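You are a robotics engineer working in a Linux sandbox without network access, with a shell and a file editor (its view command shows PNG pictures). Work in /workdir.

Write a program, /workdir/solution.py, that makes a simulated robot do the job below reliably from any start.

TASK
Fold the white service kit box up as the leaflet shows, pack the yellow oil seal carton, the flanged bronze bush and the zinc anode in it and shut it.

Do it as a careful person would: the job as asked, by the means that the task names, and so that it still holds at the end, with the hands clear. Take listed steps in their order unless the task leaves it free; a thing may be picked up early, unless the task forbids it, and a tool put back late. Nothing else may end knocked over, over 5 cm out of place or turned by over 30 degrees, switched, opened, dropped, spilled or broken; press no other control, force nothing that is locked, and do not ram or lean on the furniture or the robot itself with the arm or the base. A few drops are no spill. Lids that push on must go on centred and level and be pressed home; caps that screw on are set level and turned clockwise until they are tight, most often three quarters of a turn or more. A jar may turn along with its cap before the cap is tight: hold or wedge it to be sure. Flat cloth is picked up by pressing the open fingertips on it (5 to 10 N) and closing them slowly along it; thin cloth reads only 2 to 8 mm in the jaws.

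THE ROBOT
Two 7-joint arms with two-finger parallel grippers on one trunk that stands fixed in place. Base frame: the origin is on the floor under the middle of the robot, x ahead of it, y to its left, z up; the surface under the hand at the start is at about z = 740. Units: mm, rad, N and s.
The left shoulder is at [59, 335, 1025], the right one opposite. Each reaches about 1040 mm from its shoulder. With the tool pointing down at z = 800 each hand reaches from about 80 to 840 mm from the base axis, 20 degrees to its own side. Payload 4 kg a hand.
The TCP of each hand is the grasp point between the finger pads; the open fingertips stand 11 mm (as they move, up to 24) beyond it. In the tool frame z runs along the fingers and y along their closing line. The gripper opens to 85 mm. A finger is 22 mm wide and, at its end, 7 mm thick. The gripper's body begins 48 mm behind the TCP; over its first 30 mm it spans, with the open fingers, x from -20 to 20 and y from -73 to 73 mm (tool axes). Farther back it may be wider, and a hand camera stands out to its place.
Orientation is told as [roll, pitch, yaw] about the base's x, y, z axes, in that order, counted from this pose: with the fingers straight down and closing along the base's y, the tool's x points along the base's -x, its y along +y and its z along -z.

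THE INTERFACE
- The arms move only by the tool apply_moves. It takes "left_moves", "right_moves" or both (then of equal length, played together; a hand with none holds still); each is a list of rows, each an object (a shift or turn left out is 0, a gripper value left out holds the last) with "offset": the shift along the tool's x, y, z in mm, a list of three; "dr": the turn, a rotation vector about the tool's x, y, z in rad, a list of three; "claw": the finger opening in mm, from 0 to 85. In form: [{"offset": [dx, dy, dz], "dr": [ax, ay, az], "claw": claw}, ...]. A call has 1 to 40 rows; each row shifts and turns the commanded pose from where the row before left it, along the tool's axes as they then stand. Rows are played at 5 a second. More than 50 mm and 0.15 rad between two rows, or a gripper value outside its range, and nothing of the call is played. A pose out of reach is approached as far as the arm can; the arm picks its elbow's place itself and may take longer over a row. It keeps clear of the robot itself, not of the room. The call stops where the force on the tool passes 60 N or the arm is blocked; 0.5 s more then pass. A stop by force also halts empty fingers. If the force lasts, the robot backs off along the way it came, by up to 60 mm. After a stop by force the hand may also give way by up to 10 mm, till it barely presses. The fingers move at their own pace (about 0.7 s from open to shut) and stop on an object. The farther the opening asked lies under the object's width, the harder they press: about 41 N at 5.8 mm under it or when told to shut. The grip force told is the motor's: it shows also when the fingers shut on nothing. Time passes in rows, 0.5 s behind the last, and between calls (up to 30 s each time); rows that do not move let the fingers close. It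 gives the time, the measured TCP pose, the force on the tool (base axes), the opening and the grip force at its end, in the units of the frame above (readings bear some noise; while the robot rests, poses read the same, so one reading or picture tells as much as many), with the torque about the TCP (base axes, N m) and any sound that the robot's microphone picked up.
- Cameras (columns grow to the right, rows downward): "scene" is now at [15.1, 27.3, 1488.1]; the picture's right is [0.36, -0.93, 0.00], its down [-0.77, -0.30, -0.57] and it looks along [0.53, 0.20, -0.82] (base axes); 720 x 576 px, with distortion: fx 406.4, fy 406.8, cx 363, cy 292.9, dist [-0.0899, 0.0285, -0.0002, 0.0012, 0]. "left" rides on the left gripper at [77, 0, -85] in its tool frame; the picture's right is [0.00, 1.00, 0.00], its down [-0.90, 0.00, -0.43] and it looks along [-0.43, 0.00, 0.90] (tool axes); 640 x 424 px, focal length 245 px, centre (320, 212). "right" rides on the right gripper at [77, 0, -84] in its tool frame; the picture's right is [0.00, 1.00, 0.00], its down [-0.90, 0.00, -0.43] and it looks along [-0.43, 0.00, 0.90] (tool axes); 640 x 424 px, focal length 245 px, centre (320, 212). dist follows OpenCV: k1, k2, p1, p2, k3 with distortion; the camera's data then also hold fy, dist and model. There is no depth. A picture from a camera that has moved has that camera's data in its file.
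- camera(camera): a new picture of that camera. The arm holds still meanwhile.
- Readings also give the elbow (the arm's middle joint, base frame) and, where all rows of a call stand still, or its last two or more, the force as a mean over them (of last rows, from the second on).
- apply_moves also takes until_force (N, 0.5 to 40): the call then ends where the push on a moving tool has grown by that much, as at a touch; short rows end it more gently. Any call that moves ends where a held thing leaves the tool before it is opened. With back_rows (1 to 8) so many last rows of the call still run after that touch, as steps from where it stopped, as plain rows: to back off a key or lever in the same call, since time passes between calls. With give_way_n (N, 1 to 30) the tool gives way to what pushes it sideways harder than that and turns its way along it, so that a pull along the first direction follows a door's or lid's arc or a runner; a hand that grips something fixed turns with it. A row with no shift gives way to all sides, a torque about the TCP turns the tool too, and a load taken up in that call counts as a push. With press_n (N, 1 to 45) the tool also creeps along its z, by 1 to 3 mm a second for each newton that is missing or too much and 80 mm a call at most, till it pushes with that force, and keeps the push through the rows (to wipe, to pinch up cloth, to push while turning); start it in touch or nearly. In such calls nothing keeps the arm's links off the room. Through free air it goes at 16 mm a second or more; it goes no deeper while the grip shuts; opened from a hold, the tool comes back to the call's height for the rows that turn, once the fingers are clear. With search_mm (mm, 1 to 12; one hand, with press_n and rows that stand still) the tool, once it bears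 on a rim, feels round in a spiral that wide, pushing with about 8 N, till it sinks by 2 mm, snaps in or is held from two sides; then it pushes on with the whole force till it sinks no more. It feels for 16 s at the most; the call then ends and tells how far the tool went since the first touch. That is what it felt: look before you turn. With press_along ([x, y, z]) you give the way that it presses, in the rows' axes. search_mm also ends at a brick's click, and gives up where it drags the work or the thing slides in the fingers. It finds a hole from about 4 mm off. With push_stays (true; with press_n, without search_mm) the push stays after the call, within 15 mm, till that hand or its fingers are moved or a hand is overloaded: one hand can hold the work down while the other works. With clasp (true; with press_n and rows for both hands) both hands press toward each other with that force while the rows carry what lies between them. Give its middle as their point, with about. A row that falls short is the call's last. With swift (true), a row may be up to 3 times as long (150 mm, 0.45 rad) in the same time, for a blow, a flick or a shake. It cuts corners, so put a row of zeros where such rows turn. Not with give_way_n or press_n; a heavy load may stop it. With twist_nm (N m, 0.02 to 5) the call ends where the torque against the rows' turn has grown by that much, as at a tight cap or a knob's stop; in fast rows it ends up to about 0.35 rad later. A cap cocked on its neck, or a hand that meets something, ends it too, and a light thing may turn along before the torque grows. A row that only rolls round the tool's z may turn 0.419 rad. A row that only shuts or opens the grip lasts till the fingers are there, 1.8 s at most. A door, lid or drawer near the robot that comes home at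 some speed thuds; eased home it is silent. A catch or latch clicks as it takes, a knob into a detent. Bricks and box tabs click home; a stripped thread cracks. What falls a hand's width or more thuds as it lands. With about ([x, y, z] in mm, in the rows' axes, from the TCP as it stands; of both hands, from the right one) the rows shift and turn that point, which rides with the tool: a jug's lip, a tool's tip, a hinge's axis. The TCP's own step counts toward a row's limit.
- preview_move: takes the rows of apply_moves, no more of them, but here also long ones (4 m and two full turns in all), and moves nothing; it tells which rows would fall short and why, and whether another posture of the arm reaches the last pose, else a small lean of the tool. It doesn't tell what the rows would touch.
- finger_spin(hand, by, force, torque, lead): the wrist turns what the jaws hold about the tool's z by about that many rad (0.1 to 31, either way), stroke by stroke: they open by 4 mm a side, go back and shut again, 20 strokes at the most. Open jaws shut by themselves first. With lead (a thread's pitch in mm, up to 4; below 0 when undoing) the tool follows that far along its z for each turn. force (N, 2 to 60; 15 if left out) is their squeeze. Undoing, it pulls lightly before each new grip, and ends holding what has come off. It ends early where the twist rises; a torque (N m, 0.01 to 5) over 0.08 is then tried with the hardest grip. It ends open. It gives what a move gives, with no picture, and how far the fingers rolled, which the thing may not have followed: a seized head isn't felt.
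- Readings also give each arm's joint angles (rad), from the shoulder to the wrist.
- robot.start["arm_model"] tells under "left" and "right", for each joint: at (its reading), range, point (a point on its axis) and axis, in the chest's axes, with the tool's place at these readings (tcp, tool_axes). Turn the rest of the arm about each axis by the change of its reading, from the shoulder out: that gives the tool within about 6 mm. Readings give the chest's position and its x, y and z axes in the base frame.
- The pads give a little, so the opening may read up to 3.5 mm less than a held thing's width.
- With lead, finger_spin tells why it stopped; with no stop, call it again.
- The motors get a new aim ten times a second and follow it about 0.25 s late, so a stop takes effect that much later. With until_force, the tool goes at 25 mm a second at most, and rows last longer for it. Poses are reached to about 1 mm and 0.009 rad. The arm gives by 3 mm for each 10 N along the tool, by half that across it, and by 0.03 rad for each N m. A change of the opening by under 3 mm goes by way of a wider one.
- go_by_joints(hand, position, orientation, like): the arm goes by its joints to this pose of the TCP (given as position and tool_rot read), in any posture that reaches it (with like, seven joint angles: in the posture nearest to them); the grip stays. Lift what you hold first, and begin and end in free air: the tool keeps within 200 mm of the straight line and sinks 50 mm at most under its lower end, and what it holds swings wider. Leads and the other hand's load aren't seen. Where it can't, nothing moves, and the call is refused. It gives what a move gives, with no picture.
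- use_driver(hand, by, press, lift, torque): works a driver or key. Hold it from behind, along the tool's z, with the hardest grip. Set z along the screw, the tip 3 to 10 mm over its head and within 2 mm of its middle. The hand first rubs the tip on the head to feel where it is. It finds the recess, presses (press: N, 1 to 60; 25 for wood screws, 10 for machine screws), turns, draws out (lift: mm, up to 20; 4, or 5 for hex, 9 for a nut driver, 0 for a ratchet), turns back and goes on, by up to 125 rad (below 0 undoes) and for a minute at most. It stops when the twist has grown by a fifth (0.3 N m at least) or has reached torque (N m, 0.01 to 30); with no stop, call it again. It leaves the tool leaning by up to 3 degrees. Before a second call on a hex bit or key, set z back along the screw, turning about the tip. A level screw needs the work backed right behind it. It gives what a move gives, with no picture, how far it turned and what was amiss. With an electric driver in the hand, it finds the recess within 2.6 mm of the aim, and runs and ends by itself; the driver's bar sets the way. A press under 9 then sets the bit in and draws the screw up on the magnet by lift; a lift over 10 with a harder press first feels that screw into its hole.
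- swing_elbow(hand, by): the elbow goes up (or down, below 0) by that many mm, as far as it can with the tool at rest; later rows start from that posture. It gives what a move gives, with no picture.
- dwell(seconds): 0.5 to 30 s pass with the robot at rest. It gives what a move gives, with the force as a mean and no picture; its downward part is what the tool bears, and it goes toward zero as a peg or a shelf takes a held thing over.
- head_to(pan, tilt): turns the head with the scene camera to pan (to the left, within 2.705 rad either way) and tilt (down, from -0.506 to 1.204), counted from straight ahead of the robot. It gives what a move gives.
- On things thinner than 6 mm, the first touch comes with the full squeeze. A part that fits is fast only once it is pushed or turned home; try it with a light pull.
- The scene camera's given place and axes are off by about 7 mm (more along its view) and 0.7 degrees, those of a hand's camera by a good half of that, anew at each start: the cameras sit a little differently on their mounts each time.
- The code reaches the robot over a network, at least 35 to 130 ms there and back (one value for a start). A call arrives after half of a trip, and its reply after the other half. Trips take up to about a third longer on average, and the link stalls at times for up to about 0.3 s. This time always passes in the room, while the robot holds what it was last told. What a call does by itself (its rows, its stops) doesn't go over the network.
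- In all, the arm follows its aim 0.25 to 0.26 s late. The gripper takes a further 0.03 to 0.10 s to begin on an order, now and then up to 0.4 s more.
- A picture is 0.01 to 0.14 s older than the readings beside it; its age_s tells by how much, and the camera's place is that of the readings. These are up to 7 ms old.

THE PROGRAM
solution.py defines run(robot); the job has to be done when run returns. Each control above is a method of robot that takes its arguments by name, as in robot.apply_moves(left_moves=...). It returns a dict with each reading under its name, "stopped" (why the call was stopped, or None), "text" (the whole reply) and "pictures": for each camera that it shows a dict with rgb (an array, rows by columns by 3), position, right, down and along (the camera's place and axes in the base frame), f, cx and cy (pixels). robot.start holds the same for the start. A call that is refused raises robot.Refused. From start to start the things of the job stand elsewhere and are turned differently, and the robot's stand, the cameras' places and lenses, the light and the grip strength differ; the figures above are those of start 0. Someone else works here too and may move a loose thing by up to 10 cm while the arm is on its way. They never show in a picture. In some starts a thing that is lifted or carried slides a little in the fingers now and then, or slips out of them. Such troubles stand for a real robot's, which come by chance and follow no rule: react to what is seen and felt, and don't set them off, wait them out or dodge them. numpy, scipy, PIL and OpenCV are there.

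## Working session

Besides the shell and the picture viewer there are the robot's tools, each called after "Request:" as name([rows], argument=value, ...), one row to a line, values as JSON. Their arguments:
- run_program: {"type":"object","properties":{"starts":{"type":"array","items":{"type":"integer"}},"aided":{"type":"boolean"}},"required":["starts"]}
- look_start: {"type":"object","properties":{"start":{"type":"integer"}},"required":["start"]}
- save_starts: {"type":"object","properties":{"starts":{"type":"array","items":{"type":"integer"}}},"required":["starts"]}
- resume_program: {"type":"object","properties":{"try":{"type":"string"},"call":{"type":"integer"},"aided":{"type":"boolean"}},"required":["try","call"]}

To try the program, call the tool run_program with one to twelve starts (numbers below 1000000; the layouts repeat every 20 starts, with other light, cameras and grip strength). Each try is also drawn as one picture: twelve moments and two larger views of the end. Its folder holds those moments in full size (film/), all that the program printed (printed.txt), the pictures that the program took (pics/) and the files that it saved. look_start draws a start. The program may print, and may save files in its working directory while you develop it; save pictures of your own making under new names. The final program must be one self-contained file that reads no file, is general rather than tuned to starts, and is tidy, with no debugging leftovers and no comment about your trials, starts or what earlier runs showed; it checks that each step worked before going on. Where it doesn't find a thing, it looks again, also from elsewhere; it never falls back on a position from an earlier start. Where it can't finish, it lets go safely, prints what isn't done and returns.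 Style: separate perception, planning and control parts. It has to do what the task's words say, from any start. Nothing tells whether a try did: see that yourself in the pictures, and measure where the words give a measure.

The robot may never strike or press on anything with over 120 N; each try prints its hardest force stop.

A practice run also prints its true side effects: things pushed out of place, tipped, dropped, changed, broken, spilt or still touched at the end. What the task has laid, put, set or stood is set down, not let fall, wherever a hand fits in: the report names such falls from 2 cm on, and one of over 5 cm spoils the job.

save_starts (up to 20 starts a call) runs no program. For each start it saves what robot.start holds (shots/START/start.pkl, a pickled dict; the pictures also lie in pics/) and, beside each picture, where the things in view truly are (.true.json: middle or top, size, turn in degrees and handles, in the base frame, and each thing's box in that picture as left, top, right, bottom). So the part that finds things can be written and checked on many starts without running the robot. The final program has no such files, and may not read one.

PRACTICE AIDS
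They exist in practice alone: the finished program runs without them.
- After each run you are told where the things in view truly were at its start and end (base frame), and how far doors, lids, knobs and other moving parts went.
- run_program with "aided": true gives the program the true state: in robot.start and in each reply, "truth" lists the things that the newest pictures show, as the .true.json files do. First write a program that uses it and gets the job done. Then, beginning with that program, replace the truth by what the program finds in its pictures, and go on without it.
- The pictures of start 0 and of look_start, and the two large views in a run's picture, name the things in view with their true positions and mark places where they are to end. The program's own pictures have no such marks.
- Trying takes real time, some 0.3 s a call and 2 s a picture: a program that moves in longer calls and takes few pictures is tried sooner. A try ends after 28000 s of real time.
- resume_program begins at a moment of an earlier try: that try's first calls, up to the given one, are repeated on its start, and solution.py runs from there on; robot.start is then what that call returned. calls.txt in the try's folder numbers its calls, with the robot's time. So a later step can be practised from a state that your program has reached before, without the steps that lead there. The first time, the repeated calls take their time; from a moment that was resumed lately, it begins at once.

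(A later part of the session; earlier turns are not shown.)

```bash
cd /workdir; cat src/a_model.py src/b_see.py
```

```text
"""Folds the roll-end service kit box, packs three parts in it and shuts it.

The file has five parts: the model of the box, perception, planning, control and the job.
Lengths are in mm, forces in N and angles in degrees. The box's own frame has its origin on
the bench under the middle of the floor, U towards the lid, V to the left and Z up.
"""
import itertools
import re
from collections.abc import Callable
from contextlib import suppress
from dataclasses import dataclass, replace
from functools import cached_property, partial

import cv2
import numpy as np
from scipy.ndimage import map_coordinates
from scipy.spatial.transform import Rotation

# ======================================================================================
# Model
# ======================================================================================

U, V, Z = np.eye(3)
HANDS = ("left", "right")
SIDE = {"left": 1, "right": -1}
OTHER = {"left": "right", "right": "left"}

BENCH_Z = 740.0
CARD = 2.6
HALF = CARD / 2
FLOOR_U, FLOOR_V = 64.1, 101.6
WALL, WALL_TOP, INNER_WALL = 43.1, 7.0, 42.0
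EAR_U = 60.6
LID, LID_V, WING, FLAP = 117.6, 97.0, 34.5, 35.2
LID_U = FLOOR_U + WALL
FLAP_U = LID_U + LID
RIDGE_U = -FLOOR_U + WALL_TOP / 2
RIM_Z = WALL + CARD


def vec(*values):
    return np.array(values, float)


def turn(vector):
    """Rotation matrix for a rotation vector given in degrees."""
    return cv2.Rodrigues(np.radians(np.asarray(vector, float)))[0]


def swung(out, angle):
    """Direction and inner normal of a panel that lay along `out` and is folded by `angle`."""
    c, s = np.cos(np.radians(angle)), np.sin(np.radians(angle))
    return c * out + s * Z, c * Z - s * out


def wrapped(angle, period=360.0):
    return (angle + period / 2) % period - period / 2


@dataclass(frozen=True)
class Place:
    """A frame that lies on the bench."""
    x: float = 0.0
    y: float = 0.0
    yaw: float = 0.0

    @property
    def axes(self):
        return turn(self.yaw * Z)

    def world(self, points):
        return np.asarray(points, float) @ self.axes.T + (self.x, self.y, BENCH_Z)

    def local(self, points):
        return (np.asarray(points, float) - (self.x, self.y, BENCH_Z)) @ self.axes

    def towards(self, other, share):
        return Place(self.x + share * (other.x - self.x), self.y + share * (other.y - self.y),
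                     self.yaw + share * wrapped(other.yaw - self.yaw))

    def distance(self, other):
        return float(np.hypot(other.x - self.x, other.y - self.y))

    def near(self, other, distance, angle):
        return self.distance(other) < distance and abs(wrapped(other.yaw - self.yaw)) < angle


BASE = Place()


@dataclass(frozen=True)
class Panel:
    """A stiff piece of the blank. Its outline starts and ends on the crease to its parent."""
    parent: str
    out: np.ndarray
    outline: np.ndarray


def _panel(parent, out, start, profile, centre=0.0):
    """`profile` lists (distance from the crease, position along it) for each corner."""
    along = V if out[0] else U
    corners = [(start + depth) * out + (centre + place) * along + HALF * Z for depth, place in profile]
    return Panel(parent, out, np.array(corners))


def _strip(depth, half, far_half=None):
    far_half = far_half or half
    return [(0, -half), (depth, -far_half), (depth, far_half), (0, half)]


def _blank():
    panels = {
        "floor": _panel("", U, -FLOOR_U, _strip(2 * FLOOR_U, FLOOR_V)),
        "front wall": _panel("floor", -U, FLOOR_U, _strip(WALL, 102.5)),
        "wall top": _panel("front wall", -U, LID_U, _strip(WALL_TOP, 98)),
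        "inner wall": _panel("wall top", -U, LID_U + WALL_TOP, _strip(INNER_WALL, 98, 96)),
        "back wall": _panel("floor", U, FLOOR_U, _strip(WALL, 101)),
        "lid": _panel("back wall", U, LID_U, _strip(LID, LID_V)),
        "flap": _panel("lid", U, FLAP_U, _strip(FLAP, 92, 82)),
    }
    wing = [(0, 6.6), (6, 7.6), (14, 13), (21, 20.6), (28, 31.4), (WING, 46), (WING, 98), (0, 110)]
    for hand, s in SIDE.items():
        side = f"{hand} side"
        panels[side] = _panel("floor", s * V, FLOOR_V, _strip(WALL, EAR_U))
        for end, out, length in (("front", -U, 55.4), ("back", U, 49.4)):
            ear = [(0, 104), (length, 104), (length, 133), (length - 18, 143), (0, 143)]
            panels[f"{hand} {end} ear"] = _panel(side, out, EAR_U, [(d, s * v) for d, v in ear])
        panels[f"{hand} wing"] = _panel("lid", s * V, LID_V, wing, LID_U)
    return panels


PANELS = _blank()
FLAT = {name: 0.0 for name in PANELS if name != "floor"}


def fold_up(shape):
    """Rotation and shift of every panel in the box's frame, given the angle of every crease."""
    moves = {"floor": (np.eye(3), np.zeros(3))}
    for name, panel in PANELS.items():
        if panel.parent:
            rotation, shift = moves[panel.parent]
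            crease = panel.outline[0]
            own = turn(shape[name] * vec(panel.out[1], -panel.out[0], 0))
            moves[name] = rotation @ own, rotation @ (crease - own @ crease) + shift
    return moves


def slab(name, moves):
    """Corners of both faces of a folded panel."""
    rotation, shift = moves[name]
    outline = PANELS[name].outline
    return np.vstack([outline + HALF * Z, outline - HALF * Z]) @ rotation.T + shift


@dataclass(frozen=True)
class Box:
    """Where the box stands and how far each crease is folded."""
    place: Place
    shape: dict

    def folded(self, angles):
        return replace(self, shape={**self.shape, **angles})

    @cached_property
    def solids(self):
        moves = fold_up(self.shape)
        return [slab(name, moves) for name in PANELS]


@dataclass(frozen=True)
class Part:
    """A thing to pack. Its colour is a range each of hue, saturation and brightness (bench = 1),
    and its solids are the pieces of it that show that colour."""
    name: str
    colour: tuple
    solids: tuple
    grip: float
    symmetry: int
    spot: tuple


def _block(length, width, height):
    return np.array(list(itertools.product((-length / 2, length / 2), (-width / 2, width / 2), (CARD, CARD + height))))


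def _cylinder(diameter, height):
    return np.array([turn(angle * Z) @ (diameter / 2, 0, z) for angle in range(0, 360, 20) for z in (CARD, CARD + height)])


PARTS = (
    Part("oil seal carton", ((33, 66), (0.25, 2), (0.5, 9)), (_block(54, 54, 18),), 54, 90, (2, 54)),
    Part("bronze bush", ((5, 33), (0.25, 2), (0.35, 9)), (_cylinder(41, 4), _cylinder(32, 22)), 32, 15, (16, -5)),
    Part("zinc anode", ((160, 270), (0.025, 0.18), (0.45, 1.9)), (_block(55, 29, 18)[1::2],), 30, 180, (-12, -52)),
)
TRAY_COLOUR = ((195, 250), (0.25, 2), (0.1, 9))
BENCH_COLOUR = np.array([0.82, 1.0, 0.91])


class Setback(Exception):
    """A step did not go as planned."""


# ======================================================================================
# Perception
# ======================================================================================

MOUNT_DOUBT = {"scene": [8.0] * 3 + [0.8] * 3, "left": [4.0] * 3 + [0.5] * 3, "right": [4.0] * 3 + [0.5] * 3}


def sample(image, pixels):
    """Values of an image between its pixels; zero outside."""
    return map_coordinates(image, [pixels[..., 1], pixels[..., 0]], order=1, mode="constant")


def ramp(values, low, high):
    return np.clip((values - low) / (high - low), 0, 1).astype(np.float32)


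def disc(radius):
    return cv2.getStructuringElement(cv2.MORPH_ELLIPSE, (2 * radius + 1, 2 * radius + 1))


class View:
    """One picture, its camera and what each pixel's colour says.

    `mount` is the camera's shift and turn from its stated pose, in its own axes; `limbs` are
    spheres (x, y, z, radius) round the parts of the robot that may hide the bench.
    """

    def __init__(self, camera, picture, mount, limbs):
        self.camera, self.mount = camera, mount
        self.position = np.array(picture["position"], float)
        self.axes = np.array([picture[key] for key in ("right", "down", "along")], float)
        self.focal = vec(picture["f"], picture.get("fy", picture["f"]))
        self.centre = vec(picture["cx"], picture["cy"])
        self.lens = np.array(picture.get("dist", np.zeros(5)), float)
        self.rgb = np.asarray(picture["rgb"], np.float32)
        self.size = self.rgb.shape[:2]
        self._classify(limbs)

    def _classify(self, limbs):
        smooth = cv2.GaussianBlur(self.rgb, (0, 0), 0.8)
        red, green, blue = cv2.split(smooth)
        self.light = smooth.mean(axis=2)
        self.slopes = np.gradient(np.log(smooth + 15), axis=(1, 0))
        self.tint = green - 0.65 * red - 0.35 * blue
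        greenness = self.tint / (self.light + 8)
        saturation = 1 - smooth.min(axis=2) / (smooth.max(axis=2) + 1)
        bench = ramp(greenness, 0.06, 0.12) * ramp(saturation, 0.6, 0.45)
        bench_colour = np.median(smooth[bench > 0.9], axis=0) if (bench > 0.9).any() else vec(90, 115, 95)
        self.bench_light = float(bench_colour.mean())
        self.hsv = cv2.split(cv2.cvtColor((smooth * BENCH_COLOUR / bench_colour).astype(np.float32), cv2.COLOR_RGB2HSV))
        self.open = 1 - self._robot((self.light < 0.42 * self.bench_light) & (bench < 0.5), limbs)
        self.bench = bench
        self.card = (1 - bench) * ramp(saturation, 0.6, 0.45) * ramp(self.light / self.bench_light, 0.3, 0.5) * self.open

    def _robot(self, dark, limbs):
        """The pixels that the limbs may hide, and the dark ones that hang on them or on the picture's rim."""
        hidden = np.zeros(self.size, np.uint8)
        for centre, radius in zip(limbs[:, :3], limbs[:, 3]):
            depth = self.depth(centre)
            if depth > radius:
                x, y = np.clip(self.project(centre), -4000, 4000).astype(int).tolist()
                cv2.circle(hidden, (x, y), int(self.focal[0] * radius / depth), 1, -1)
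        dark = cv2.morphologyEx((dark & (self.hsv[1] < 0.55)).astype(np.uint8), cv2.MORPH_OPEN, disc(3))
        dark = cv2.dilate(dark, disc(2 if self.camera == "scene" else 7))
        labels = cv2.connectedComponents(dark)[1]
        attached = np.isin(labels, np.union1d(labels[hidden > 0], labels[-1]))
        return np.maximum(hidden, dark * attached).astype(np.float32)

    def showing(self, colour):
        """How well each pixel lies within these ranges of hue, saturation and brightness."""
        fits = self.open
        for value, (low, high), blur in zip(self.hsv, colour, (3, 0.012, 0.1)):
            fits = fits * ramp(value, low - blur, low + blur) * ramp(value, high + blur, high - blur)
        return fits

    def contrast(self, pixels, directions):
        """How fast the colour changes along `directions` at these pixels."""
        along_x, along_y = (cv2.remap(slope, pixels[None].astype(np.float32), None, cv2.INTER_LINEAR)[0] for slope in self.slopes)
        return np.linalg.norm(along_x * directions[:, :1] + along_y * directions[:, 1:], axis=1)

    def silhouette(self, box):
        covered = np.zeros(self.size, np.uint8)
        for solid in box.solids:
            corners = np.clip(self.project(box.place.world(solid)), -4000, 4000)
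            cv2.fillConvexPoly(covered, cv2.convexHull(np.round(16 * corners).astype(np.int32)), 1, shift=4)
        return covered

    def depth(self, points):
        return (points - self.position) @ self.axes[2]

    @property
    def eye(self):
        return self.position + self.mount[:3] @ self.axes

    def project(self, points, mount=None):
        mount = self.mount if mount is None else mount
        seen = ((points - self.position) @ self.axes.T - mount[:3]) @ turn(mount[3:])
        flat = seen[..., :2] / np.maximum(seen[..., 2:], 15.0)
        k1, k2, p1, p2, k3 = self.lens
        x, y = flat[..., 0], flat[..., 1]
        r2 = np.minimum(x * x + y * y, 2.0)
        scale = 1 + r2 * (k1 + r2 * (k2 + r2 * k3))
        bent = np.stack([x * scale + 2 * p1 * x * y + p2 * (r2 + 2 * x * x),
                         y * scale + 2 * p2 * x * y + p1 * (r2 + 2 * y * y)], axis=-1)
        return bent * self.focal + self.centre


class Chart:
    """A square grid on a level plane, onto which pictures are mapped."""

    def __init__(self, x, y, reach, cell, z=BENCH_Z):
        self.cell, self.z = cell, z
        self.count = 2 * int(reach / cell) + 1
        self.corner = vec(x, y) - (self.count // 2) * cell
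        steps = np.arange(self.count) * cell
        xs, ys = np.meshgrid(steps + self.corner[0], steps + self.corner[1])
        self.points = np.stack([xs, ys, np.full_like(xs, z)], axis=-1)

    def map(self, view, *images):
        pixels = view.project(self.points).astype(np.float32)
        return [cv2.remap(image, pixels, None, cv2.INTER_LINEAR) for image in images]

    def cells(self, points):
        return (points[..., :2] - self.corner) / self.cell


class Rim:
    """Points along the edges of all panels."""

    def __init__(self, spacing=5.0):
        points, tangents, owners, on_crease = [], [], [], []
        for index, panel in enumerate(PANELS.values()):
            for start, end in zip(panel.outline, np.roll(panel.outline, -1, axis=0)):
                length = np.linalg.norm(end - start)
                count = int(length / spacing)
                for share in (np.arange(count) + 0.5) / max(count, 1):
                    points.append(start + share * (end - start))
                    tangents.append((end - start) / length)
                    owners.append(index)
                    on_crease.append((end == panel.outline[0]).all())
        self.points, self.tangents, self.owners, self.on_crease = map(np.array, (points, tangents, owners, on_crease))

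    @staticmethod
    def placed(box, points, owners, moves=None):
        moves = list((moves or fold_up(box.shape)).values())
        rotations = np.array([rotation for rotation, _ in moves])[owners]
        shifts = np.array([shift for _, shift in moves])[owners]
        return box.place.world(np.einsum("nij,nj->ni", rotations, points) + shifts)

    def outline(self, view, box):
        """The points on the box's silhouette: flat point, panel, pixel and outward normal."""
        moves = fold_up(box.shape)
        covered = view.silhouette(box)
        top, bottom, ahead = (view.project(self.placed(box, self.points + offset, self.owners, moves))
                              for offset in (HALF * Z, -HALF * Z, HALF * Z + self.tangents))
        across = (ahead - top) @ np.array([[0, 1.0], [-1, 0]])
        across /= np.linalg.norm(across, axis=1, keepdims=True) + 1e-9
        found = []
        for normals in (across, -across):
            upper = (((top - bottom) * normals).sum(axis=1) > 0)[:, None]
            pixels = np.where(upper, top, bottom)
            keep = (pixels > 4).all(axis=1) & (pixels < np.array(view.size[::-1]) - 5).all(axis=1)
            for gap in (1.7, 4.0):
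                keep &= sample(covered, np.round(pixels + gap * normals)) == 0
            points = self.points + np.where(upper, HALF, -HALF) * Z
            found.append((points[keep], self.owners[keep], pixels[keep], normals[keep]))
        return [np.concatenate(column) for column in zip(*found)]


RIM = Rim()


def edge_offsets(view, pixels, normals, reach):
    """How far along each normal the card gives way to the bench; NaN where it does not."""
    steps = np.arange(-reach - 2.5, reach + 2.51, 0.5)
    tangents = normals[:, ::-1] * (1, -1)
    lines = pixels[:, None] + steps[:, None] * normals[:, None]
    tint = np.mean([sample(view.tint, lines + side * tangents[:, None]) for side in (-1.5, 0, 1.5)], axis=0)
    rise = (tint[:, 4:] - tint[:, :-4])[:, 2:-2]
    fits = (sample(view.card, lines[:, :-10]) > 0.5) & (sample(view.bench * view.open, lines[:, 10:]) > 0.5)
    before, here, after = rise[:, :-2], rise[:, 1:-1], rise[:, 2:]
    peaks = fits & (here >= before) & (here > after) & (here > 0.035 * view.bench_light)
    best = np.argmax(np.where(peaks, here, -1), axis=1)
    pick = np.arange(len(pixels)), best
    bend = np.minimum(before[pick] - 2 * here[pick] + after[pick], -1e-6)
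    offsets = steps[5:-5][best] + 0.25 * (before[pick] - after[pick]) / bend
    return np.where(peaks[pick], offsets, np.nan)


def fit_box(views, box, doubts, cameras=(), reaches=(12, 7, 4, 3)):
    """Moves the box until its silhouette lies on the card's edges in all views.

    `doubts` says how far each crease may differ from `box`; the mounts of `cameras` are fitted
    too, and updated. Returns the box and the number of edge points that agree with it.
    """
    creases = list(doubts)
    mounts = {view.camera: view.mount for view in views if view.camera in cameras}
    values = np.concatenate([[box.place.x, box.place.y, box.place.yaw],
                             [box.shape[name] for name in creases], *mounts.values()])
    prior = np.concatenate([values[:3 + len(creases)], np.zeros(6 * len(mounts))])
    spread = np.concatenate([[30, 30, 10], list(doubts.values()), *(MOUNT_DOUBT[name] for name in mounts)])

    def unpack(numbers):
        shaped = Box(Place(*numbers[:3]), {**box.shape, **dict(zip(creases, numbers[3:]))})
        return shaped, dict(zip(mounts, numbers[3 + len(creases):].reshape(-1, 6)))

    def misses(numbers, matches):
        shaped, shifted = unpack(numbers)
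        moves = fold_up(shaped.shape)
        return np.concatenate([
            ((view.project(Rim.placed(shaped, points, owners, moves), shifted.get(view.camera)) - targets) * normals).sum(axis=1)
            for view, points, owners, targets, normals in matches])

    for reach in reaches:
        matches = []
        for view in views:
            points, owners, pixels, normals = RIM.outline(view, unpack(values)[0])
            scale = view.focal[0] / np.linalg.norm(view.position - box.place.world(np.zeros(3)))
            offsets = edge_offsets(view, pixels, normals, np.ceil(reach * min(scale, 1.5)))
            good = ~np.isnan(offsets)
            targets = pixels[good] + offsets[good, None] * normals[good]
            matches.append((view, points[good], owners[good], targets, normals[good]))
        errors = misses(values, matches)
        slopes = np.array([misses(values + 0.05 * step, matches) - errors for step in np.eye(len(values))]).T / 0.05
        change = np.zeros(len(values))
        for width in np.geomspace(reach, 0.8, 8):
            weights = 1 / (1 + ((errors + slopes @ change) / width) ** 2) ** 2
            normal = (slopes.T * weights) @ slopes + np.diag(spread ** -2.0)
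            change = -np.linalg.solve(normal, slopes.T @ (weights * errors) + (values - prior) / spread ** 2)
        values = values + change
        for name, mount in unpack(values)[1].items():
            mounts[name][:] = mount
    return unpack(values)[0], int((np.abs(errors + slopes @ change) < 1.2).sum())


def unhidden(eye, points, moves):
    """Whether the line of sight to each point is free of card; all in the box's frame."""
    free = np.ones(len(points), bool)
    for name, (rotation, shift) in moves.items():
        start, ends = (eye - shift) @ rotation, (points - shift) @ rotation
        crosses = (start[2] - HALF) * (ends[:, 2] - HALF) < 0
        ends = ends[crosses]
        hits = start[:2] + (ends[:, :2] - start[:2]) * (start[2] - HALF) / (start[2] - ends[:, 2:])
        corners = PANELS[name].outline[:, :2]
        sides, spokes = np.roll(corners, -1, axis=0) - corners, hits[:, None] - corners
        turns = sides[:, 0] * spokes[..., 1] - sides[:, 1] * spokes[..., 0]
        free[crosses] &= ~((turns > 0).all(axis=1) | (turns < 0).all(axis=1))
    return free


def edge_support(views, box, names):
    """How much of these panels' edges the pictures show where the model has them, less what they do not."""
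    moves = fold_up(box.shape)
    chosen = np.isin(RIM.owners, [list(PANELS).index(name) for name in names]) & ~RIM.on_crease
    flat = np.vstack([RIM.points[chosen] + side * Z for side in (HALF, -HALF)])
    owners, tangents = np.tile(RIM.owners[chosen], 2), np.tile(RIM.tangents[chosen], (2, 1))
    points, ahead = (Rim.placed(box, flat + offset, owners, moves) for offset in (0, tangents))
    total = 0.0
    for view in views:
        pixels = view.project(points)
        along = view.project(ahead) - pixels
        length = np.linalg.norm(along, axis=1)
        along /= length[:, None] + 1e-9
        across = along[:, ::-1] * (1, -1)
        strength = np.max([view.contrast(pixels + shift * across, across) - 0.5 * view.contrast(pixels + shift * across, along)
                           for shift in (-1, 0, 1)], axis=0)
        weight = (sample(view.open, pixels) > 0.9) * unhidden(box.place.local(view.eye), box.place.local(points), moves)
        total += (weight * np.minimum(length, 1) * (ramp(strength, 0.02, 0.14) - 0.35)).sum()
        total += 0.02 * (view.silhouette(box) * (0.3 * view.card - view.bench * view.open)).sum()
    return total


def carried_by(name):
    """This panel and all that hang on it."""
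    return [name] + [child for other, panel in PANELS.items() if panel.parent == name for child in carried_by(other)]


def scan_crease(views, box, name):
    """The box with this crease at the angle that best matches the pictures."""
    def support(angle):
        return edge_support(views, box.folded({name: angle}), carried_by(name))

    best = max(np.arange(-48.0 if "ear" in name else 0.0, 125, 4), key=support)
    return box.folded({name: float(max(best + np.arange(-2, 3, 2), key=support))})


def scan_creases(views, box, names):
    """Scans creases one after the other; those that hang on one another also from a slacker shape."""
    chained = any(PANELS[name].parent in names for name in names)
    results = []
    for share in (1.0, 0.6) if chained else (1.0,):
        shaped = box.folded({name: share * box.shape[name] for name in names})
        for name in names:
            shaped = scan_crease(views, shaped, name)
        results.append(shaped)
    panels = {panel for name in names for panel in carried_by(name)}
    return max(results, key=lambda shaped: edge_support(views, shaped, panels))


def search(view, solids, own, ground, around, reach, cell, yaws):
    """The place within `reach` of `around` where the silhouette of these convex solids has most of
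    the thing's `own` pixels just inside it and of the `ground` round it, and its score up to 1."""
    margin = 1.3 * max(np.linalg.norm(solid, axis=1).max() for solid in solids) + 5 * cell
    chart = Chart(around.x, around.y, reach + margin, cell)
    stamp = Chart(around.x, around.y, margin, cell)
    own, ground = chart.map(view, own, ground)
    best = (-np.inf, around)
    for yaw in yaws:
        inside = np.zeros((stamp.count, stamp.count), np.uint8)
        for solid in solids:
            rays = replace(around, yaw=yaw).world(solid) - view.eye
            shadow = view.eye + rays * (BENCH_Z - view.eye[2]) / np.minimum(rays[:, 2:], -20)
            cv2.fillConvexPoly(inside, cv2.convexHull(np.round(stamp.cells(shadow)).astype(np.int32)), 1)
        border = inside - cv2.erode(inside, disc(4))
        ring = cv2.dilate(inside, disc(5)) - inside
        border, ring = ((mask / max(1, mask.sum())).astype(np.float32) for mask in (border, ring))
        score = cv2.matchTemplate(own, border, cv2.TM_CCORR) * cv2.matchTemplate(ground, ring, cv2.TM_CCORR) ** 3
        _, top, _, cell_of_top = cv2.minMaxLoc(score)
        x, y = chart.corner + (np.array(cell_of_top) + stamp.count // 2) * cell
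        best = max(best, (top, Place(x, y, wrapped(yaw))), key=lambda entry: entry[0])
    return best


def search_box(view, box, reach, turns):
    return search(view, box.solids, view.card, view.bench * view.open, box.place, reach, 4.0, box.place.yaw + turns)


def search_part(view, part, around, reach, on_card=False):
    """Where a part lies on the bench or the tray, or else on card, and its score."""
    own = view.showing(part.colour) * (1 - view.bench)
    ground = view.card * (1 - own) if on_card else np.maximum(view.bench * view.open, view.showing(TRAY_COLOUR))
    yaws = np.arange(0, part.symmetry, 15)
    for cell, step in ((3.0, 5), (2.0, 2), (1.5, 1)):
        score, around = search(view, part.solids, own, ground, around, reach, cell, yaws)
        reach, yaws = 6 * cell, around.yaw + step * np.arange(-2, 3)
    return score, around


class Bench:
    """The bench's near edge and the free room on it, from a picture with the flat blank in it."""

    def __init__(self, view, place):
        self.chart = Chart(550, 100, 620, 4.0)
        bench, visible = self.chart.map(view, view.bench, view.open)
        free = cv2.morphologyEx((bench > 0.5).astype(np.uint8), cv2.MORPH_OPEN, disc(1))
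        xs, ys = self.chart.points[..., 0], self.chart.points[..., 1]
        rows = (np.abs(ys[:, 0] - 100) < 400) & (free.sum(axis=1) > 20)
        self.edge = float(np.percentile(xs[0][np.argmax(free[rows], axis=1)], 30))
        blank = np.zeros_like(free)
        for panel in PANELS.values():
            cv2.fillConvexPoly(blank, np.round(self.chart.cells(place.world(panel.outline))).astype(np.int32), 1)
        taken = (free == 0) & (cv2.dilate(blank, disc(3)) == 0) & (xs > self.edge + 16)
        taken = cv2.morphologyEx(taken.astype(np.uint8), cv2.MORPH_OPEN, disc(1))
        self.room = cv2.distanceTransform(1 - taken, cv2.DIST_L2, 5) * self.chart.cell

    def clearance(self, points):
        """Distance from each point to the nearest thing on the bench."""
        return sample(self.room, self.chart.cells(points))

    def mark(self, point):
        """Notes a thing that was felt at this point."""
        self.room = np.minimum(self.room, np.linalg.norm((self.chart.points - point)[..., :2], axis=-1))


def locate(views, box, creases):
    """The box as the pictures show it, with these creases measured afresh; the scene's view comes first."""
    def fitted(start, doubt):
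        doubts = {name: doubt if name in creases else 2.0 for name, angle in start.shape.items() if angle > 5 or name in creases}
        shaped, agreeing = fit_box(views, start, doubts)
        return Box(shaped.place, {**start.shape, **{name: shaped.shape[name] for name in creases}}), agreeing

    found, agreeing = fitted(box, 10)
    _, elsewhere = search_box(views[0], box, 130, np.arange(-48, 49, 6))
    if not elsewhere.near(found.place, 10, 6):
        other, more = fitted(replace(box, place=elsewhere), 10)
        if more > 1.2 * agreeing:
            found, agreeing = other, more
    if creases:
        found, agreeing = fitted(scan_creases(views, found, creases), 2)
    return found, agreeing
```

```bash
cd /workdir; cat src/c_plan.py
```

```text
# ======================================================================================
# Planning
# ======================================================================================

SHOULDER = {hand: vec(60, 335 * s, 1025) for hand, s in SIDE.items()}
WRIST = 333.0
FINGERTIPS = np.array([[x, y, z] for x in (-11, 11) for y, z in ((-6, 0), (6, 0), (-11.5, 6), (11.5, 6))], float)
NO_PUSH = np.zeros(3)
CLEAR_Z = 72.0
BENCH_PUSH = 4.0


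@dataclass(frozen=True)
class Stance:
    """How a hand is turned: its spin about the vertical and the wrist's lean to the back and left."""
    spin: float
    back: float = 0.0
    left: float = 0.0

    @property
    def axes(self):
        return turn(self.back * V) @ turn(-self.left * U) @ turn(self.spin * Z)

    def extent(self, direction):
        """How far the closed fingertips stand out from their middle in this direction."""
        return float(np.max(FINGERTIPS @ self.axes.T @ direction))

    def at(self, tip, opening=0.0, push=NO_PUSH, claw=None):
        return Pose(np.asarray(tip, float), self.axes, opening, push, opening if claw is None else claw)

    def against(self, point, direction, force):
        """Closed fingertips pressing on a face at `point`."""
        return self.at(point - direction * self.extent(direction), push=force * direction)


@dataclass(frozen=True)
class Pose:
    """The middle between the fingertips, the hand's turn, the gap of the fingers and their push."""
    tip: np.ndarray
    axes: np.ndarray
    opening: float
    push: np.ndarray
    claw: float

    def shifted(self, by):
        return replace(self, tip=self.tip + by, push=NO_PUSH)

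    def raised_to(self, z):
        return self.shifted(Z * max(0.0, z - self.tip[2]))

    def pushing(self, push):
        return replace(self, push=push)

    def opened(self, claw):
        """The same place for the hand's body, with the fingers told another gap."""
        return replace(self, claw=min(85.0, claw))

    def moved(self, own_frame, frame):
        """This pose, given in its own frame, as seen in another."""
        rotation = frame.axes.T @ own_frame.axes
        return replace(self, tip=frame.local(own_frame.world(self.tip)), axes=rotation @ self.axes, push=rotation @ self.push)


def upright(hand):
    return Stance(180 * SIDE[hand])


def parked(hand, spin=None, z=130.0, opening=0.0):
    """Beside the box and out of the scene camera's view of it."""
    return Stance(180 * SIDE[hand] if spin is None else spin).at((40, 215 * SIDE[hand], z), opening)


def aside(hand):
    """In the base frame, out of the scene camera's view of the work and off the wall on the right."""
    return upright(hand).at((380, 85 + 395 * SIDE[hand], 300), 85)


ASIDE_JOINTS = {"left": [-0.33, 0.12, 0.1, 1.72, 0.0, 1.3, 0.46], "right": [0.0, 0.12, -0.13, 1.77, 0.0, 1.25, -0.12]}


def overlooking(hand):
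    """In the base frame, where the hands' cameras see the box from two different slopes."""
    return Stance(270 * SIDE[hand]).at((470 + 100 * SIDE[hand], 140 + 230 * SIDE[hand], 200), 85)


def survey_poses(place):
    """Poses in the base frame from which each hand's camera sees the blank from two opposite sides."""
    middle = np.clip(BASE.local(place.world(50 * U)), (400, 90, 170), (500, 170, 170))
    return [{"left": Stance(270).at(middle + 130 * V, 85), "right": Stance(-270).at(middle - 130 * V, 85)},
            {"left": Stance(90).at(middle + 20 * V, 85), "right": Stance(-180).at(middle - 260 * V, 85)},
            {"left": Stance(180).at(middle + 260 * V, 85), "right": Stance(-90).at(middle - 20 * V, 85)}]


# ---- Where to work and how to get the box there ----

BENCH_MIDDLE = Place(480, 50)
EASIEST = Place(420, 140)


def reach_margin(hand, tips):
    """How far the wrist over these fingertips stays within its reach and off the other shoulder."""
    own, other = (np.linalg.norm(tips + WRIST * Z - SHOULDER[name], axis=-1) for name in (hand, OTHER[hand]))
    return np.min([own - 245, 725 - own, other - 200], axis=0)


def filled(*corners, spacing=25.0):
    """Points that cover a shape which is symmetric about U, given the corners of its left half."""
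    us, vs = np.array(corners, float).T
    stations = np.union1d(us, np.arange(us[0], us[-1], spacing))
    return np.array([(u, across, 0) for u, v in zip(stations, np.interp(stations, us, vs))
                     for across in np.linspace(-v, v, int(2 * v / spacing) + 2)])


@dataclass(frozen=True, eq=False)
class Stage:
    """What some steps need of the box's place: free room, points within each arm's reach, and
    so much bench in front of the floor."""
    room: np.ndarray
    reaches: dict
    support: float

    def merit(self, bench, xs, ys, yaw):
        def spread(points):
            return Place(0, 0, yaw).world(points) + np.stack([xs, ys, 0 * xs], axis=-1)[..., None, :]

        room = bench.clearance(spread(self.room)).min(axis=-1)
        support = spread([(-FLOOR_U - self.support, v, 0) for v in (-FLOOR_V, FLOOR_V)])[..., 0].min(axis=-1) - bench.edge
        reach = np.min([reach_margin(hand, spread([(u, v, 0) for u, v in tips])).min(axis=-1)
                        for hand, tips in self.reaches.items()], axis=0)
        return (np.interp(room, [0, 1, 10, 30], [-150, -30, 0, 6]) + np.interp(support, [-80, -15, 0, 20], [-300, -40, 0, 4])
                + np.interp(reach, [-100, 0, 25, 70], [-300, -30, 0, 8])
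                - 0.02 * np.hypot(xs - EASIEST.x, ys - EASIEST.y) - 0.4 * abs(yaw) - 3 * max(0, abs(yaw) - 16))

    def best_place(self, bench):
        xs, ys = (grid.ravel() for grid in np.meshgrid(np.arange(300.0, 541, 5), np.arange(0.0, 381, 10)))
        options = []
        for yaw in range(-15, 16, 5):
            merit = self.merit(bench, xs, ys, yaw)
            best = int(np.argmax(merit))
            options.append((merit[best], Place(xs[best], ys[best], yaw)))
        return max(options, key=lambda option: option[0])[1]

    def loss(self, bench, place, best):
        return self.merit(bench, *vec(best.x, best.y), best.yaw) - self.merit(bench, *vec(place.x, place.y), place.yaw)


WALL_STAGE = Stage(filled((-195, 135), (-110, 160), (-20, 180), (20, 180), (110, 160), (205, 138), (264, 86)),
                   {"left": [(-45, 140), (-78, 66), (96, 134), (0, 165), (96, 60)],
                    "right": [(-190, -20), (-140, -120), (96, -134), (96, -60), (0, -165)]}, 20)
LID_STAGE = Stage(filled((-80, 125), (60, 130), (140, 168), (205, 168), (270, 100), (312, 65)),
                  {"left": [(286, 15), (177, 150), (-100, 15)], "right": [(177, -150), (177, -70), (2, 58), (-146, -184)]}, 10)
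PACK_STAGE = Stage(filled((-80, 125), (200, 125), (250, 60)),
                   {"left": [(230, 15), (-100, 15)], "right": [(115, -130), (2, 58), (-146, -184)]}, 10)


@dataclass(frozen=True)
class Clasp:
    """Two opposite edges between which the closed hands can slide the box, as long as its
    creases lie within the given angles."""
    middle: np.ndarray
    axis: np.ndarray
    half_span: float
    creases: dict

    def suits(self, shape):
        return all(low < shape[name] < high for name, (low, high) in self.creases.items())

    def pose(self, hand, gap=0.0, force=0.0, above=None):
        outwards = SIDE[hand] * self.axis
        push = -force * outwards - BENCH_PUSH * Z * (self.middle[2] == 0)
        pose = upright(hand).at(self.middle + (self.half_span + gap) * outwards, push=push)
        return pose if above is None else pose.raised_to(above)

    def usable(self, bench, places):
        usable = np.ones(len(places), bool)
        for hand in HANDS:
            tips = np.array([place.world(self.pose(hand, 4).tip) for place in places])
            camera_sticks_out = SIDE[hand] * self.axis[0] > 0
            usable &= (reach_margin(hand, tips) > 5) & (bench.clearance(tips) > (34 if camera_sticks_out else 21))
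            usable &= (tips[:, 0] > bench.edge + 8) | (self.middle[2] > 10)
        return usable


def _lying(*names):
    return dict.fromkeys(names, (-8, 8))


CLASPS = (
    *(Clasp(vec(u, 0, 0), V, FLOOR_V + WALL + 6, _lying("left side", "right side")) for u in (0, 40, -40)),
    Clasp(vec(-20, 0, 28), V, FLOOR_V + HALF + 11.5, {"inner wall": (75, 110)}),
    Clasp(vec(177, 0, 0), V, LID_V + WING + 6, _lying("left wing", "right wing", "back wall")),
    Clasp(vec(52, 0, 0), U, 208 + 11, _lying("front wall", "back wall", "flap")),
)


def next_stroke(bench, box, goal):
    """The clasp and the places with which to begin the best way to `goal`. Such a way slides to
    where there is room to turn, turns and slides on, and may change its clasp between."""
    clasps = [clasp for clasp in CLASPS if clasp.suits(box.shape)]
    outline = BASE.local(Rim.placed(replace(box, place=BASE), RIM.points[::4], RIM.owners[::4]))

    def route(x, y):
        stops = [box.place, Place(x, y, box.place.yaw), Place(x, y, goal.yaw), goal]
        places = stops[:1]
        for a, b in zip(stops, stops[1:]):
            count = int(np.ceil(max(a.distance(b) / 14, abs(wrapped(b.yaw - a.yaw)) / 4)))
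            places += [a.towards(b, (index + 1) / count) for index in range(count)]
        return places

    def rated(places):
        usable = np.array([clasp.usable(bench, places) for clasp in clasps])
        strokes, done = [], 0
        while (runs := np.cumprod(usable[:, done:], axis=1).sum(axis=1)).max() > 1:
            strokes.append((clasps[np.argmax(runs)], places[done:done + runs.max()]))
            done += runs.max() - 1
        room = bench.clearance(np.array([place.world(outline) for place in places])).min(axis=1)
        inside = np.array([place.x for place in places]) - bench.edge
        cost = (len(places) + 8 * len(strokes) + 20 * (len(places) - 1 - done)
                + np.interp(room, [0, 6, 20], [40, 4, 0]).sum() + 2 * np.maximum(50 - inside, 0).sum())
        return cost, strokes

    turning_spots = [(box.place.x, box.place.y)] + [(goal.x + dx, goal.y + dy) for dx in range(-60, 91, 30) for dy in range(-90, 121, 30)]
    ways = [way for way in (rated(route(x, y)) for x, y in turning_spots if clasps) if way[1]]
    if not ways:
        raise Setback("the box offers no edges to slide it by")
    return min(ways, key=lambda way: way[0])[1][0]


# ---- Sides, wings and flap ----

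@dataclass(frozen=True)
class Hold:
    """A hand that pins the box to the bench and leans against the other hand's push."""
    hand: str
    spot: tuple
    stance: Stance
    push: np.ndarray

    @property
    def pose(self):
        return self.stance.against(vec(*self.spot, CARD), -Z, 0)


@dataclass(frozen=True)
class Fold:
    """A panel that a closed hand lifts off the bench by its edge and then bends past upright, so
    that it springs back to its `rest`: the least angle that will do, and the usual one."""
    panel: str
    hand: str
    hinge: np.ndarray
    out: np.ndarray
    depth: float
    stiffness: float
    edge_push: float
    overbend: float
    last_push: float
    rest: tuple
    hold: Hold
    viewpoint: tuple

    @property
    def stance(self):
        return upright(self.hand)

    @property
    def flank(self):
        """Half the width of the fingertips towards the panel: at their end and farther up."""
        return (11.0, 11.0) if self.out[0] else (6.0, 11.5)

    def outside(self, gap, z):
        return self.stance.at((self.hinge + self.out * (self.depth + self.flank[0] + gap)) * (1, 1, 0) + Z * z)

    def on_edge(self, angle, extra=0.0):
        along, normal = swung(self.out, angle)
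        tip = self.hinge + (self.depth - 1) * along - HALF * normal + (self.flank[0] - extra) * self.out
        lift = np.interp(angle, [0, 5, 15], [-BENCH_PUSH, self.stiffness / 3, self.stiffness])
        return self.stance.at(tip, push=lift * normal - np.interp(angle, [35, 85], [self.edge_push, 5]) * along)

    def lift(self, extra):
        """The way that carries the edge up, and the way off it."""
        path = [self.on_edge(angle, extra) for angle in np.arange(0, 86, 5)]
        away = path[-1].shifted(14 * self.out + 8 * Z)
        return path, [away, away.raised_to(CLEAR_Z), self.stance.at(self.viewpoint)]

    def behind(self, angle, force, preload=0.0):
        along, normal = swung(self.out, angle)
        overlap = np.interp(angle, [90, 130], [0.3, 0.18]) * self.depth
        tip = self.hinge + self.flank[1] * self.out - HALF * normal
        if angle <= 90:
            tip = tip + self.depth * along - overlap * Z
        else:
            tip = tip + (self.depth - overlap) * along
            tip = tip - normal * ((tip - self.hinge) @ normal + HALF + self.stance.extent(normal))
        return self.stance.at(np.maximum(tip, (-np.inf, -np.inf, 2)), push=force * normal - preload * along)

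    def bend(self, start, top):
        path = [self.behind(angle, np.interp(angle, [130, 146], [self.stiffness, self.last_push]),
                            np.interp(angle, [30, 65], [self.stiffness, 0]))
                for angle in np.linspace(min(start, 60), top, 18)]
        return [path[0].shifted(12 * self.out), path[0]] + path

    def let_go(self, top):
        unloaded = self.behind(top, 0)
        away = unloaded.shifted(14 * self.out + 28 * Z)
        return [unloaded, away, away.raised_to(CLEAR_Z), self.stance.at(self.viewpoint)]


def side_fold(hand):
    s = SIDE[hand]
    hold = Hold(OTHER[hand], (0, -45 * s), Stance(-180 * s, left=-12 * s), 4 * s * V - 36 * Z)
    return Fold(f"{hand} side", hand, vec(0, s * FLOOR_V, HALF), s * V, WALL, 3.6, 16, 153, 13, (78, 88), hold, (0, 162 * s, CLEAR_Z))


def wing_fold(hand):
    s = SIDE[hand]
    hold = Hold(OTHER[hand], (172, -45 * s), Stance(-180 * s, left=-12 * s), 4 * s * V - 36 * Z)
    return Fold(f"{hand} wing", hand, vec(177, s * LID_V, HALF), s * V, WING, 4.2, 16, 162, 7, (88, 96), hold, (177, 150 * s, CLEAR_Z))


FLAP_FOLD = Fold("flap", "left", vec(FLAP_U, 15, HALF), U, FLAP, 7.0, 20, 100, 7, (44, 58),
                 Hold("right", (165, -20), Stance(-270, left=-25), 8 * U - 38 * Z), (215, 110, 85))


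# ---- Ears ----

def ear_push(hand, end, angle):
    """The fingertips low against the outer face of an ear that is swung in by `angle`."""
    s, f = SIDE[hand], {"front": -1, "back": 1}[end]
    c, n = np.cos(np.radians(angle)), np.sin(np.radians(angle))
    along, normal = f * c * U - s * n * V, -f * n * U - s * c * V
    stance = Stance(180 * s, np.interp(angle, [20, 75], [10, 0]) * (f < 0), s * np.interp(angle, [50, 100], [6, 0]))
    return stance.against(vec(f * EAR_U, s * 102.2, 9) + 36 * along - HALF * normal, normal, 1.4)


def ear_paths(hand, end, start):
    """The way down beside the ear, the way that bends it and the way out again."""
    bend = [ear_push(hand, end, angle) for angle in np.linspace(start, 160, 18)]
    beside = bend[0].shifted(22 * SIDE[hand] * V)
    back = [ear_push(hand, end, angle).pushing(NO_PUSH) for angle in (135, 110, 85, 62)]
    return [beside.raised_to(CLEAR_Z), beside], bend + bend[-1:] * 14, back + [back[-1].raised_to(CLEAR_Z)]


def side_nudge(hand):
    """Sets a side upright again after its ears have levered it outwards."""
    fold = side_fold(hand)
    outside = fold.stance.at(140 * fold.out + 31 * Z)
    return ([outside.raised_to(CLEAR_Z), outside], [fold.behind(angle, 2) for angle in np.linspace(60, 95, 4)],
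            [outside, outside.raised_to(CLEAR_Z)])


# ---- The front wall, which rolls over the ears and locks into the floor ----

ROLLER = Stance(-270)
FRONT_HINGE = vec(-FLOOR_U, -20, HALF)
FRONT_LOOKOUT = ROLLER.at((-60, -130, CLEAR_Z))
FRONT_LIFT_HOLD = Hold("left", (-20, 30), Stance(180, 15, 12), -4 * V - 36 * Z)
FRONT_ROLL_HOLD = Hold("left", (28, 35), Stance(180, 15, 12), -4 * U - 33 * Z)


def is_rolled(box):
    """The front wall stays upright only while the inner wall is caught behind it."""
    return box.shape["front wall"] > 68


def front_edge(angle, extra=0.0):
    """The fingertips against the right edge of the front's strip, lifting it by friction."""
    along, normal = swung(-U, angle)
    tip = vec(-FLOOR_U, -108 + extra, HALF) + 76 * along - HALF * normal
    return ROLLER.at(tip, push=13 * V + np.interp(angle, [0, 5, 15], [-BENCH_PUSH, 1.2, 3.5]) * normal)


def on_strip(wall, top=0.0, inner=0.0, distance=INNER_WALL):
    """A point on the inner wall's outer face and its inward normal, for these three crease angles."""
    point = FRONT_HINGE
    for length, angle in ((WALL, wall), (WALL_TOP, wall + top), (distance, wall + top + inner)):
        along, normal = swung(-U, angle)
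        point = point + length * along
    return point - HALF * normal, normal


def front_fork(wall, top, opening=5.0, force=0.0):
    """The fingers loosely round the strip, down to the crease on top of the front wall."""
    tip = FRONT_HINGE + WALL * swung(-U, wall)[0] + 1.5 * swung(-U, wall + top)[0]
    return Stance(-270, back=wall + top - 90, left=-6).at(tip, opening, -force * Z)


def front_scoop(wall, top, inner):
    """The way down round the strip with open fingers, and the way that stands it up between them."""
    if wall + top + inner > 55:
        crease, end = front_fork(wall, top).tip, on_strip(wall, top, inner)[0]
        entry = ROLLER.at(((crease[0] + end[0]) / 2, crease[1], crease[2] + 2), abs(crease[0] - end[0]) + 32)
        return entry, [front_fork(wall, 90 - wall, 30)] + [front_fork(wall, 90 - wall)] * 3 + [front_fork(75, 15)] * 6
    stance, poses = Stance(-270, back=-8), []
    for angle in np.linspace(max(10, wall - 5), 62, 9):
        end, normal = on_strip(angle)
        pad = np.maximum(end - np.interp(angle, [30, 60], [14, 22]) * stance.axes @ Z, (-np.inf, -np.inf, 2))
        push = 3.2 * normal - np.interp(angle, [10, 15, 30, 62], [0, 7, 7, 0]) * swung(-U, angle)[0]
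        poses.append(stance.at(pad + 35 * stance.axes @ -V, 70, push))
    return poses[0].shifted(-10 * U), poses + [front_fork(60, 22, 30)] + [front_fork(58, 30)] * 3


def front_curl():
    """Creases the top of the wall over the inner fingertip, and the way out again."""
    bend = [front_fork(wall, top, force=7) for wall, top in ((50, 45), (40, 64), (30, 85))]
    opened = front_fork(45, 55, 40)
    return bend, [front_fork(45, 55)] + [opened] * 3 + [opened.shifted(65 * opened.axes @ Z)]


def front_roll_in():
    """The inner finger raises the wall by the strip and swings the strip in, while the outer one
    comes down behind the wall and backs it."""
    def straddling(angles, distance, force, outer, lean):
        stance = Stance(-270, back=-lean)
        point, normal = on_strip(*angles, distance)
        across, up = stance.axes @ -V, stance.axes @ Z
        corners = np.array([0 * up, 6 * across, 11.5 * across + 6 * up])
        pad = point - corners[np.argmax(corners @ normal)]
        opening = np.clip((pad[0] - outer) / across[0], 0, 46)
        return stance.at(pad - across * opening / 2, opening, force * (normal if normal[0] > 0 else normal[2] * Z))

    stages = [((14, 44, 2), 32, 0, -200, 5), ((33, 46, 2), 32, 1, -200, 5), ((56, 56, 4), 31, 3, -200, 9),
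              ((76, 68, 7), 29, 4, -100, 12), ((84, 74, 9), 29, 5, -80, 14), ((88, 82, 11), 30, 6, -70, 14)]
    stages += [((89, 92, 16), 32, 7, -66, 12)] * 3 + [((89, 96, 28), 35, 7, -66, 8)] * 3
    swing = [((89, 96, 40), 36, 7, -66, 5), ((89, 96, 52), 37, 7, -66, 2), ((89, 96, 62), 37, 5, -66, 0)]
    return [straddling(*stage) for stage in stages], [straddling(*stage) for stage in swing for _ in range(3)]


FRONT_PINCH = ROLLER.at((RIDGE_U, -20, 9), 10, claw=0)


def front_squeeze():
    """The inner fingertip slides down to the floor, where it has the best leverage, and shuts on the inner wall."""
    closing = [ROLLER.at((-66 + opening / 2, -20, 6), opening) for opening in (33, 28, 23, 18)]
    return [closing[0].pushing(-10 * Z)] * 5 + closing + [FRONT_PINCH] * 5


def on_ridge(stance, v):
    return stance.against(vec(RIDGE_U, v, RIM_Z), -Z, 0)


# ---- The lid ----

LID_RAISE_HOLD = Hold("right", (-20, -25), Stance(-15, -15, -20), -25 * Z)
RIDGE_STANCE = Stance(-15, -15, -20)
BLOCKER = Stance(-180, 6, -25)
ROUND_THE_BOX = [Stance(-15, 0, -8).at((-70, -175, 110)), Stance(-90).at((0, -195, 120)), Stance(-180, 6, -8).at((95, -165, 110))]
LID_LOOKOUTS = {"left": Stance(270).at((80, 200, 190), 85), "right": Stance(-180).at((50, -205, 140), 85)}


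def on_lid(wall, lid, distance):
    """A point on the lid's outer face and its inward normal."""
    along, normal = swung(U, wall + lid)
    return vec(FLOOR_U, 0, HALF) + WALL * swung(U, wall)[0] + distance * along - HALF * normal, normal


def flap_grip(wall, opening=0.0, pull=0.0, back_off=0.0):
    """The fingers round the standing flap while the back wall is raised by `wall`."""
    point, normal = on_lid(wall, 0, LID + pull)
    stance = Stance(270, back=-np.interp(wall, [15, 80], [0, 35]))
    return stance.at(point + HALF * normal + 20 * V + stance.axes @ Z * (13 + back_off), opening)


def lid_push(wall, lid, inset, opening, tilt=0.0, force=1.5):
    """The far finger on the lid, `inset` from the flap's crease; the near one in front of the flap."""
    point, normal = on_lid(wall, lid, LID - inset)
    point = point + U * inset * max(0.0, normal[2])
    return Stance(270, back=-tilt).at(point + 15 * V - turn(-tilt * V) @ U * opening / 2, opening, force * normal)


def lid_swing(start, end):
    """Pushes the lid from one pair of angles of the back wall and the lid to another."""
    count = 2 + int(np.abs(np.subtract(end, start)).sum() / 10)
    return [lid_push(wall, lid, np.interp(wall, [35, 90], [28, 15]), 70) for wall, lid in np.linspace(start, end, count)]


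def lid_tuck():
    """The near finger draws the flap in behind the front wall, and the far one lowers the lid."""
    stages = [(66, 24, 3, 1), (66, 32, 6, 3), (66, 40, 9, 5), (66, 46, 10, 7), (70, 45, 10, 7), (74, 44, 10, 7), (78, 43, 10, 7)]
    poses = []
    for lid, inset, tilt, force in stages:
        pose = lid_push(90, lid, inset, 46, tilt)
        poses += [pose.pushing(pose.push + force * U)] * 2
    blocks = [back_block(force) for *_, force in stages for _ in range(2)]
    return poses + [lid_push(90, 80, 43, 46, 9)], blocks + [back_block()]


def lid_home():
    """The far finger takes the lid down until the near one stands on the front wall."""
    path = [lid_push(90, lid, inset, 46, tilt) for lid, inset, tilt in ((84, 42.5, 5), (88, 42, 1), (90.5, 41.5, -1.2))]
    return path + [path[-1].shifted(-10 * Z)]


def back_block(force=0.0):
    return BLOCKER.against(vec(FLOOR_U + HALF + 1.5, 10, 22), -U, force)


# ---- The parts ----

GRASP_Z = 10.0
HOVER_Z = 85.0
PACKER = Stance(-90)
OVER_THE_BOX = PACKER.at((0, -20, 130), 85)


def grasp_pose(part, place, obstacles):
    """The right hand shut on a part, turned so that its fingers keep clear of these points and
    leant where the arm would not reach; all in the base frame."""
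    tip = vec(place.x, place.y, GRASP_Z)
    span = SHOULDER["right"][:2] - tip[:2]
    length = np.linalg.norm(span)
    lean = np.degrees(np.arcsin(np.clip((length - np.clip(length, 275, 685)) / WRIST, -0.35, 0.35))) * span / length

    def merit(spin):
        fingers = tip[:2] + np.outer((1, -1), turn(spin * Z)[:2, 1]) * (part.grip / 2 + 15)
        room = np.linalg.norm(fingers[:, None] - obstacles[:, :2], axis=-1).min()
        return min(room, 35) - 0.03 * abs(spin + 90)

    spins = wrapped(place.yaw + np.arange(0, 180, part.symmetry) + 90, 180) - 90
    return Stance(max(spins, key=merit), *lean).at(tip, part.grip, claw=0)


def carry_path(part, grasp):
    """Up, round the open lid and over the walls to the part's spot."""
    u, v, _ = grasp.tip
    stops = [(0, np.copysign(215, v)), part.spot] if u > 40 and abs(v) > FLOOR_V else [part.spot]
    return [grasp.raised_to(CLEAR_Z)] + [PACKER.at((*stop, CLEAR_Z), part.grip, claw=0) for stop in stops]


def lies_inside(place, box):
    u, v, _ = box.place.local(place.world(np.zeros(3)))
    return abs(u) < FLOOR_U and abs(v) < FLOOR_V


def is_stowed(part, place, box):
    """Whether a part at `place` lies on its own spot and leaves room for the lid's wings."""
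    middle, corners = (box.place.local(place.world(points)) for points in (np.zeros(3), np.vstack(part.solids)))
    return np.linalg.norm(middle[:2] - part.spot) < 11 and np.abs(corners[:, 1]).max() < LID_V - 6
```

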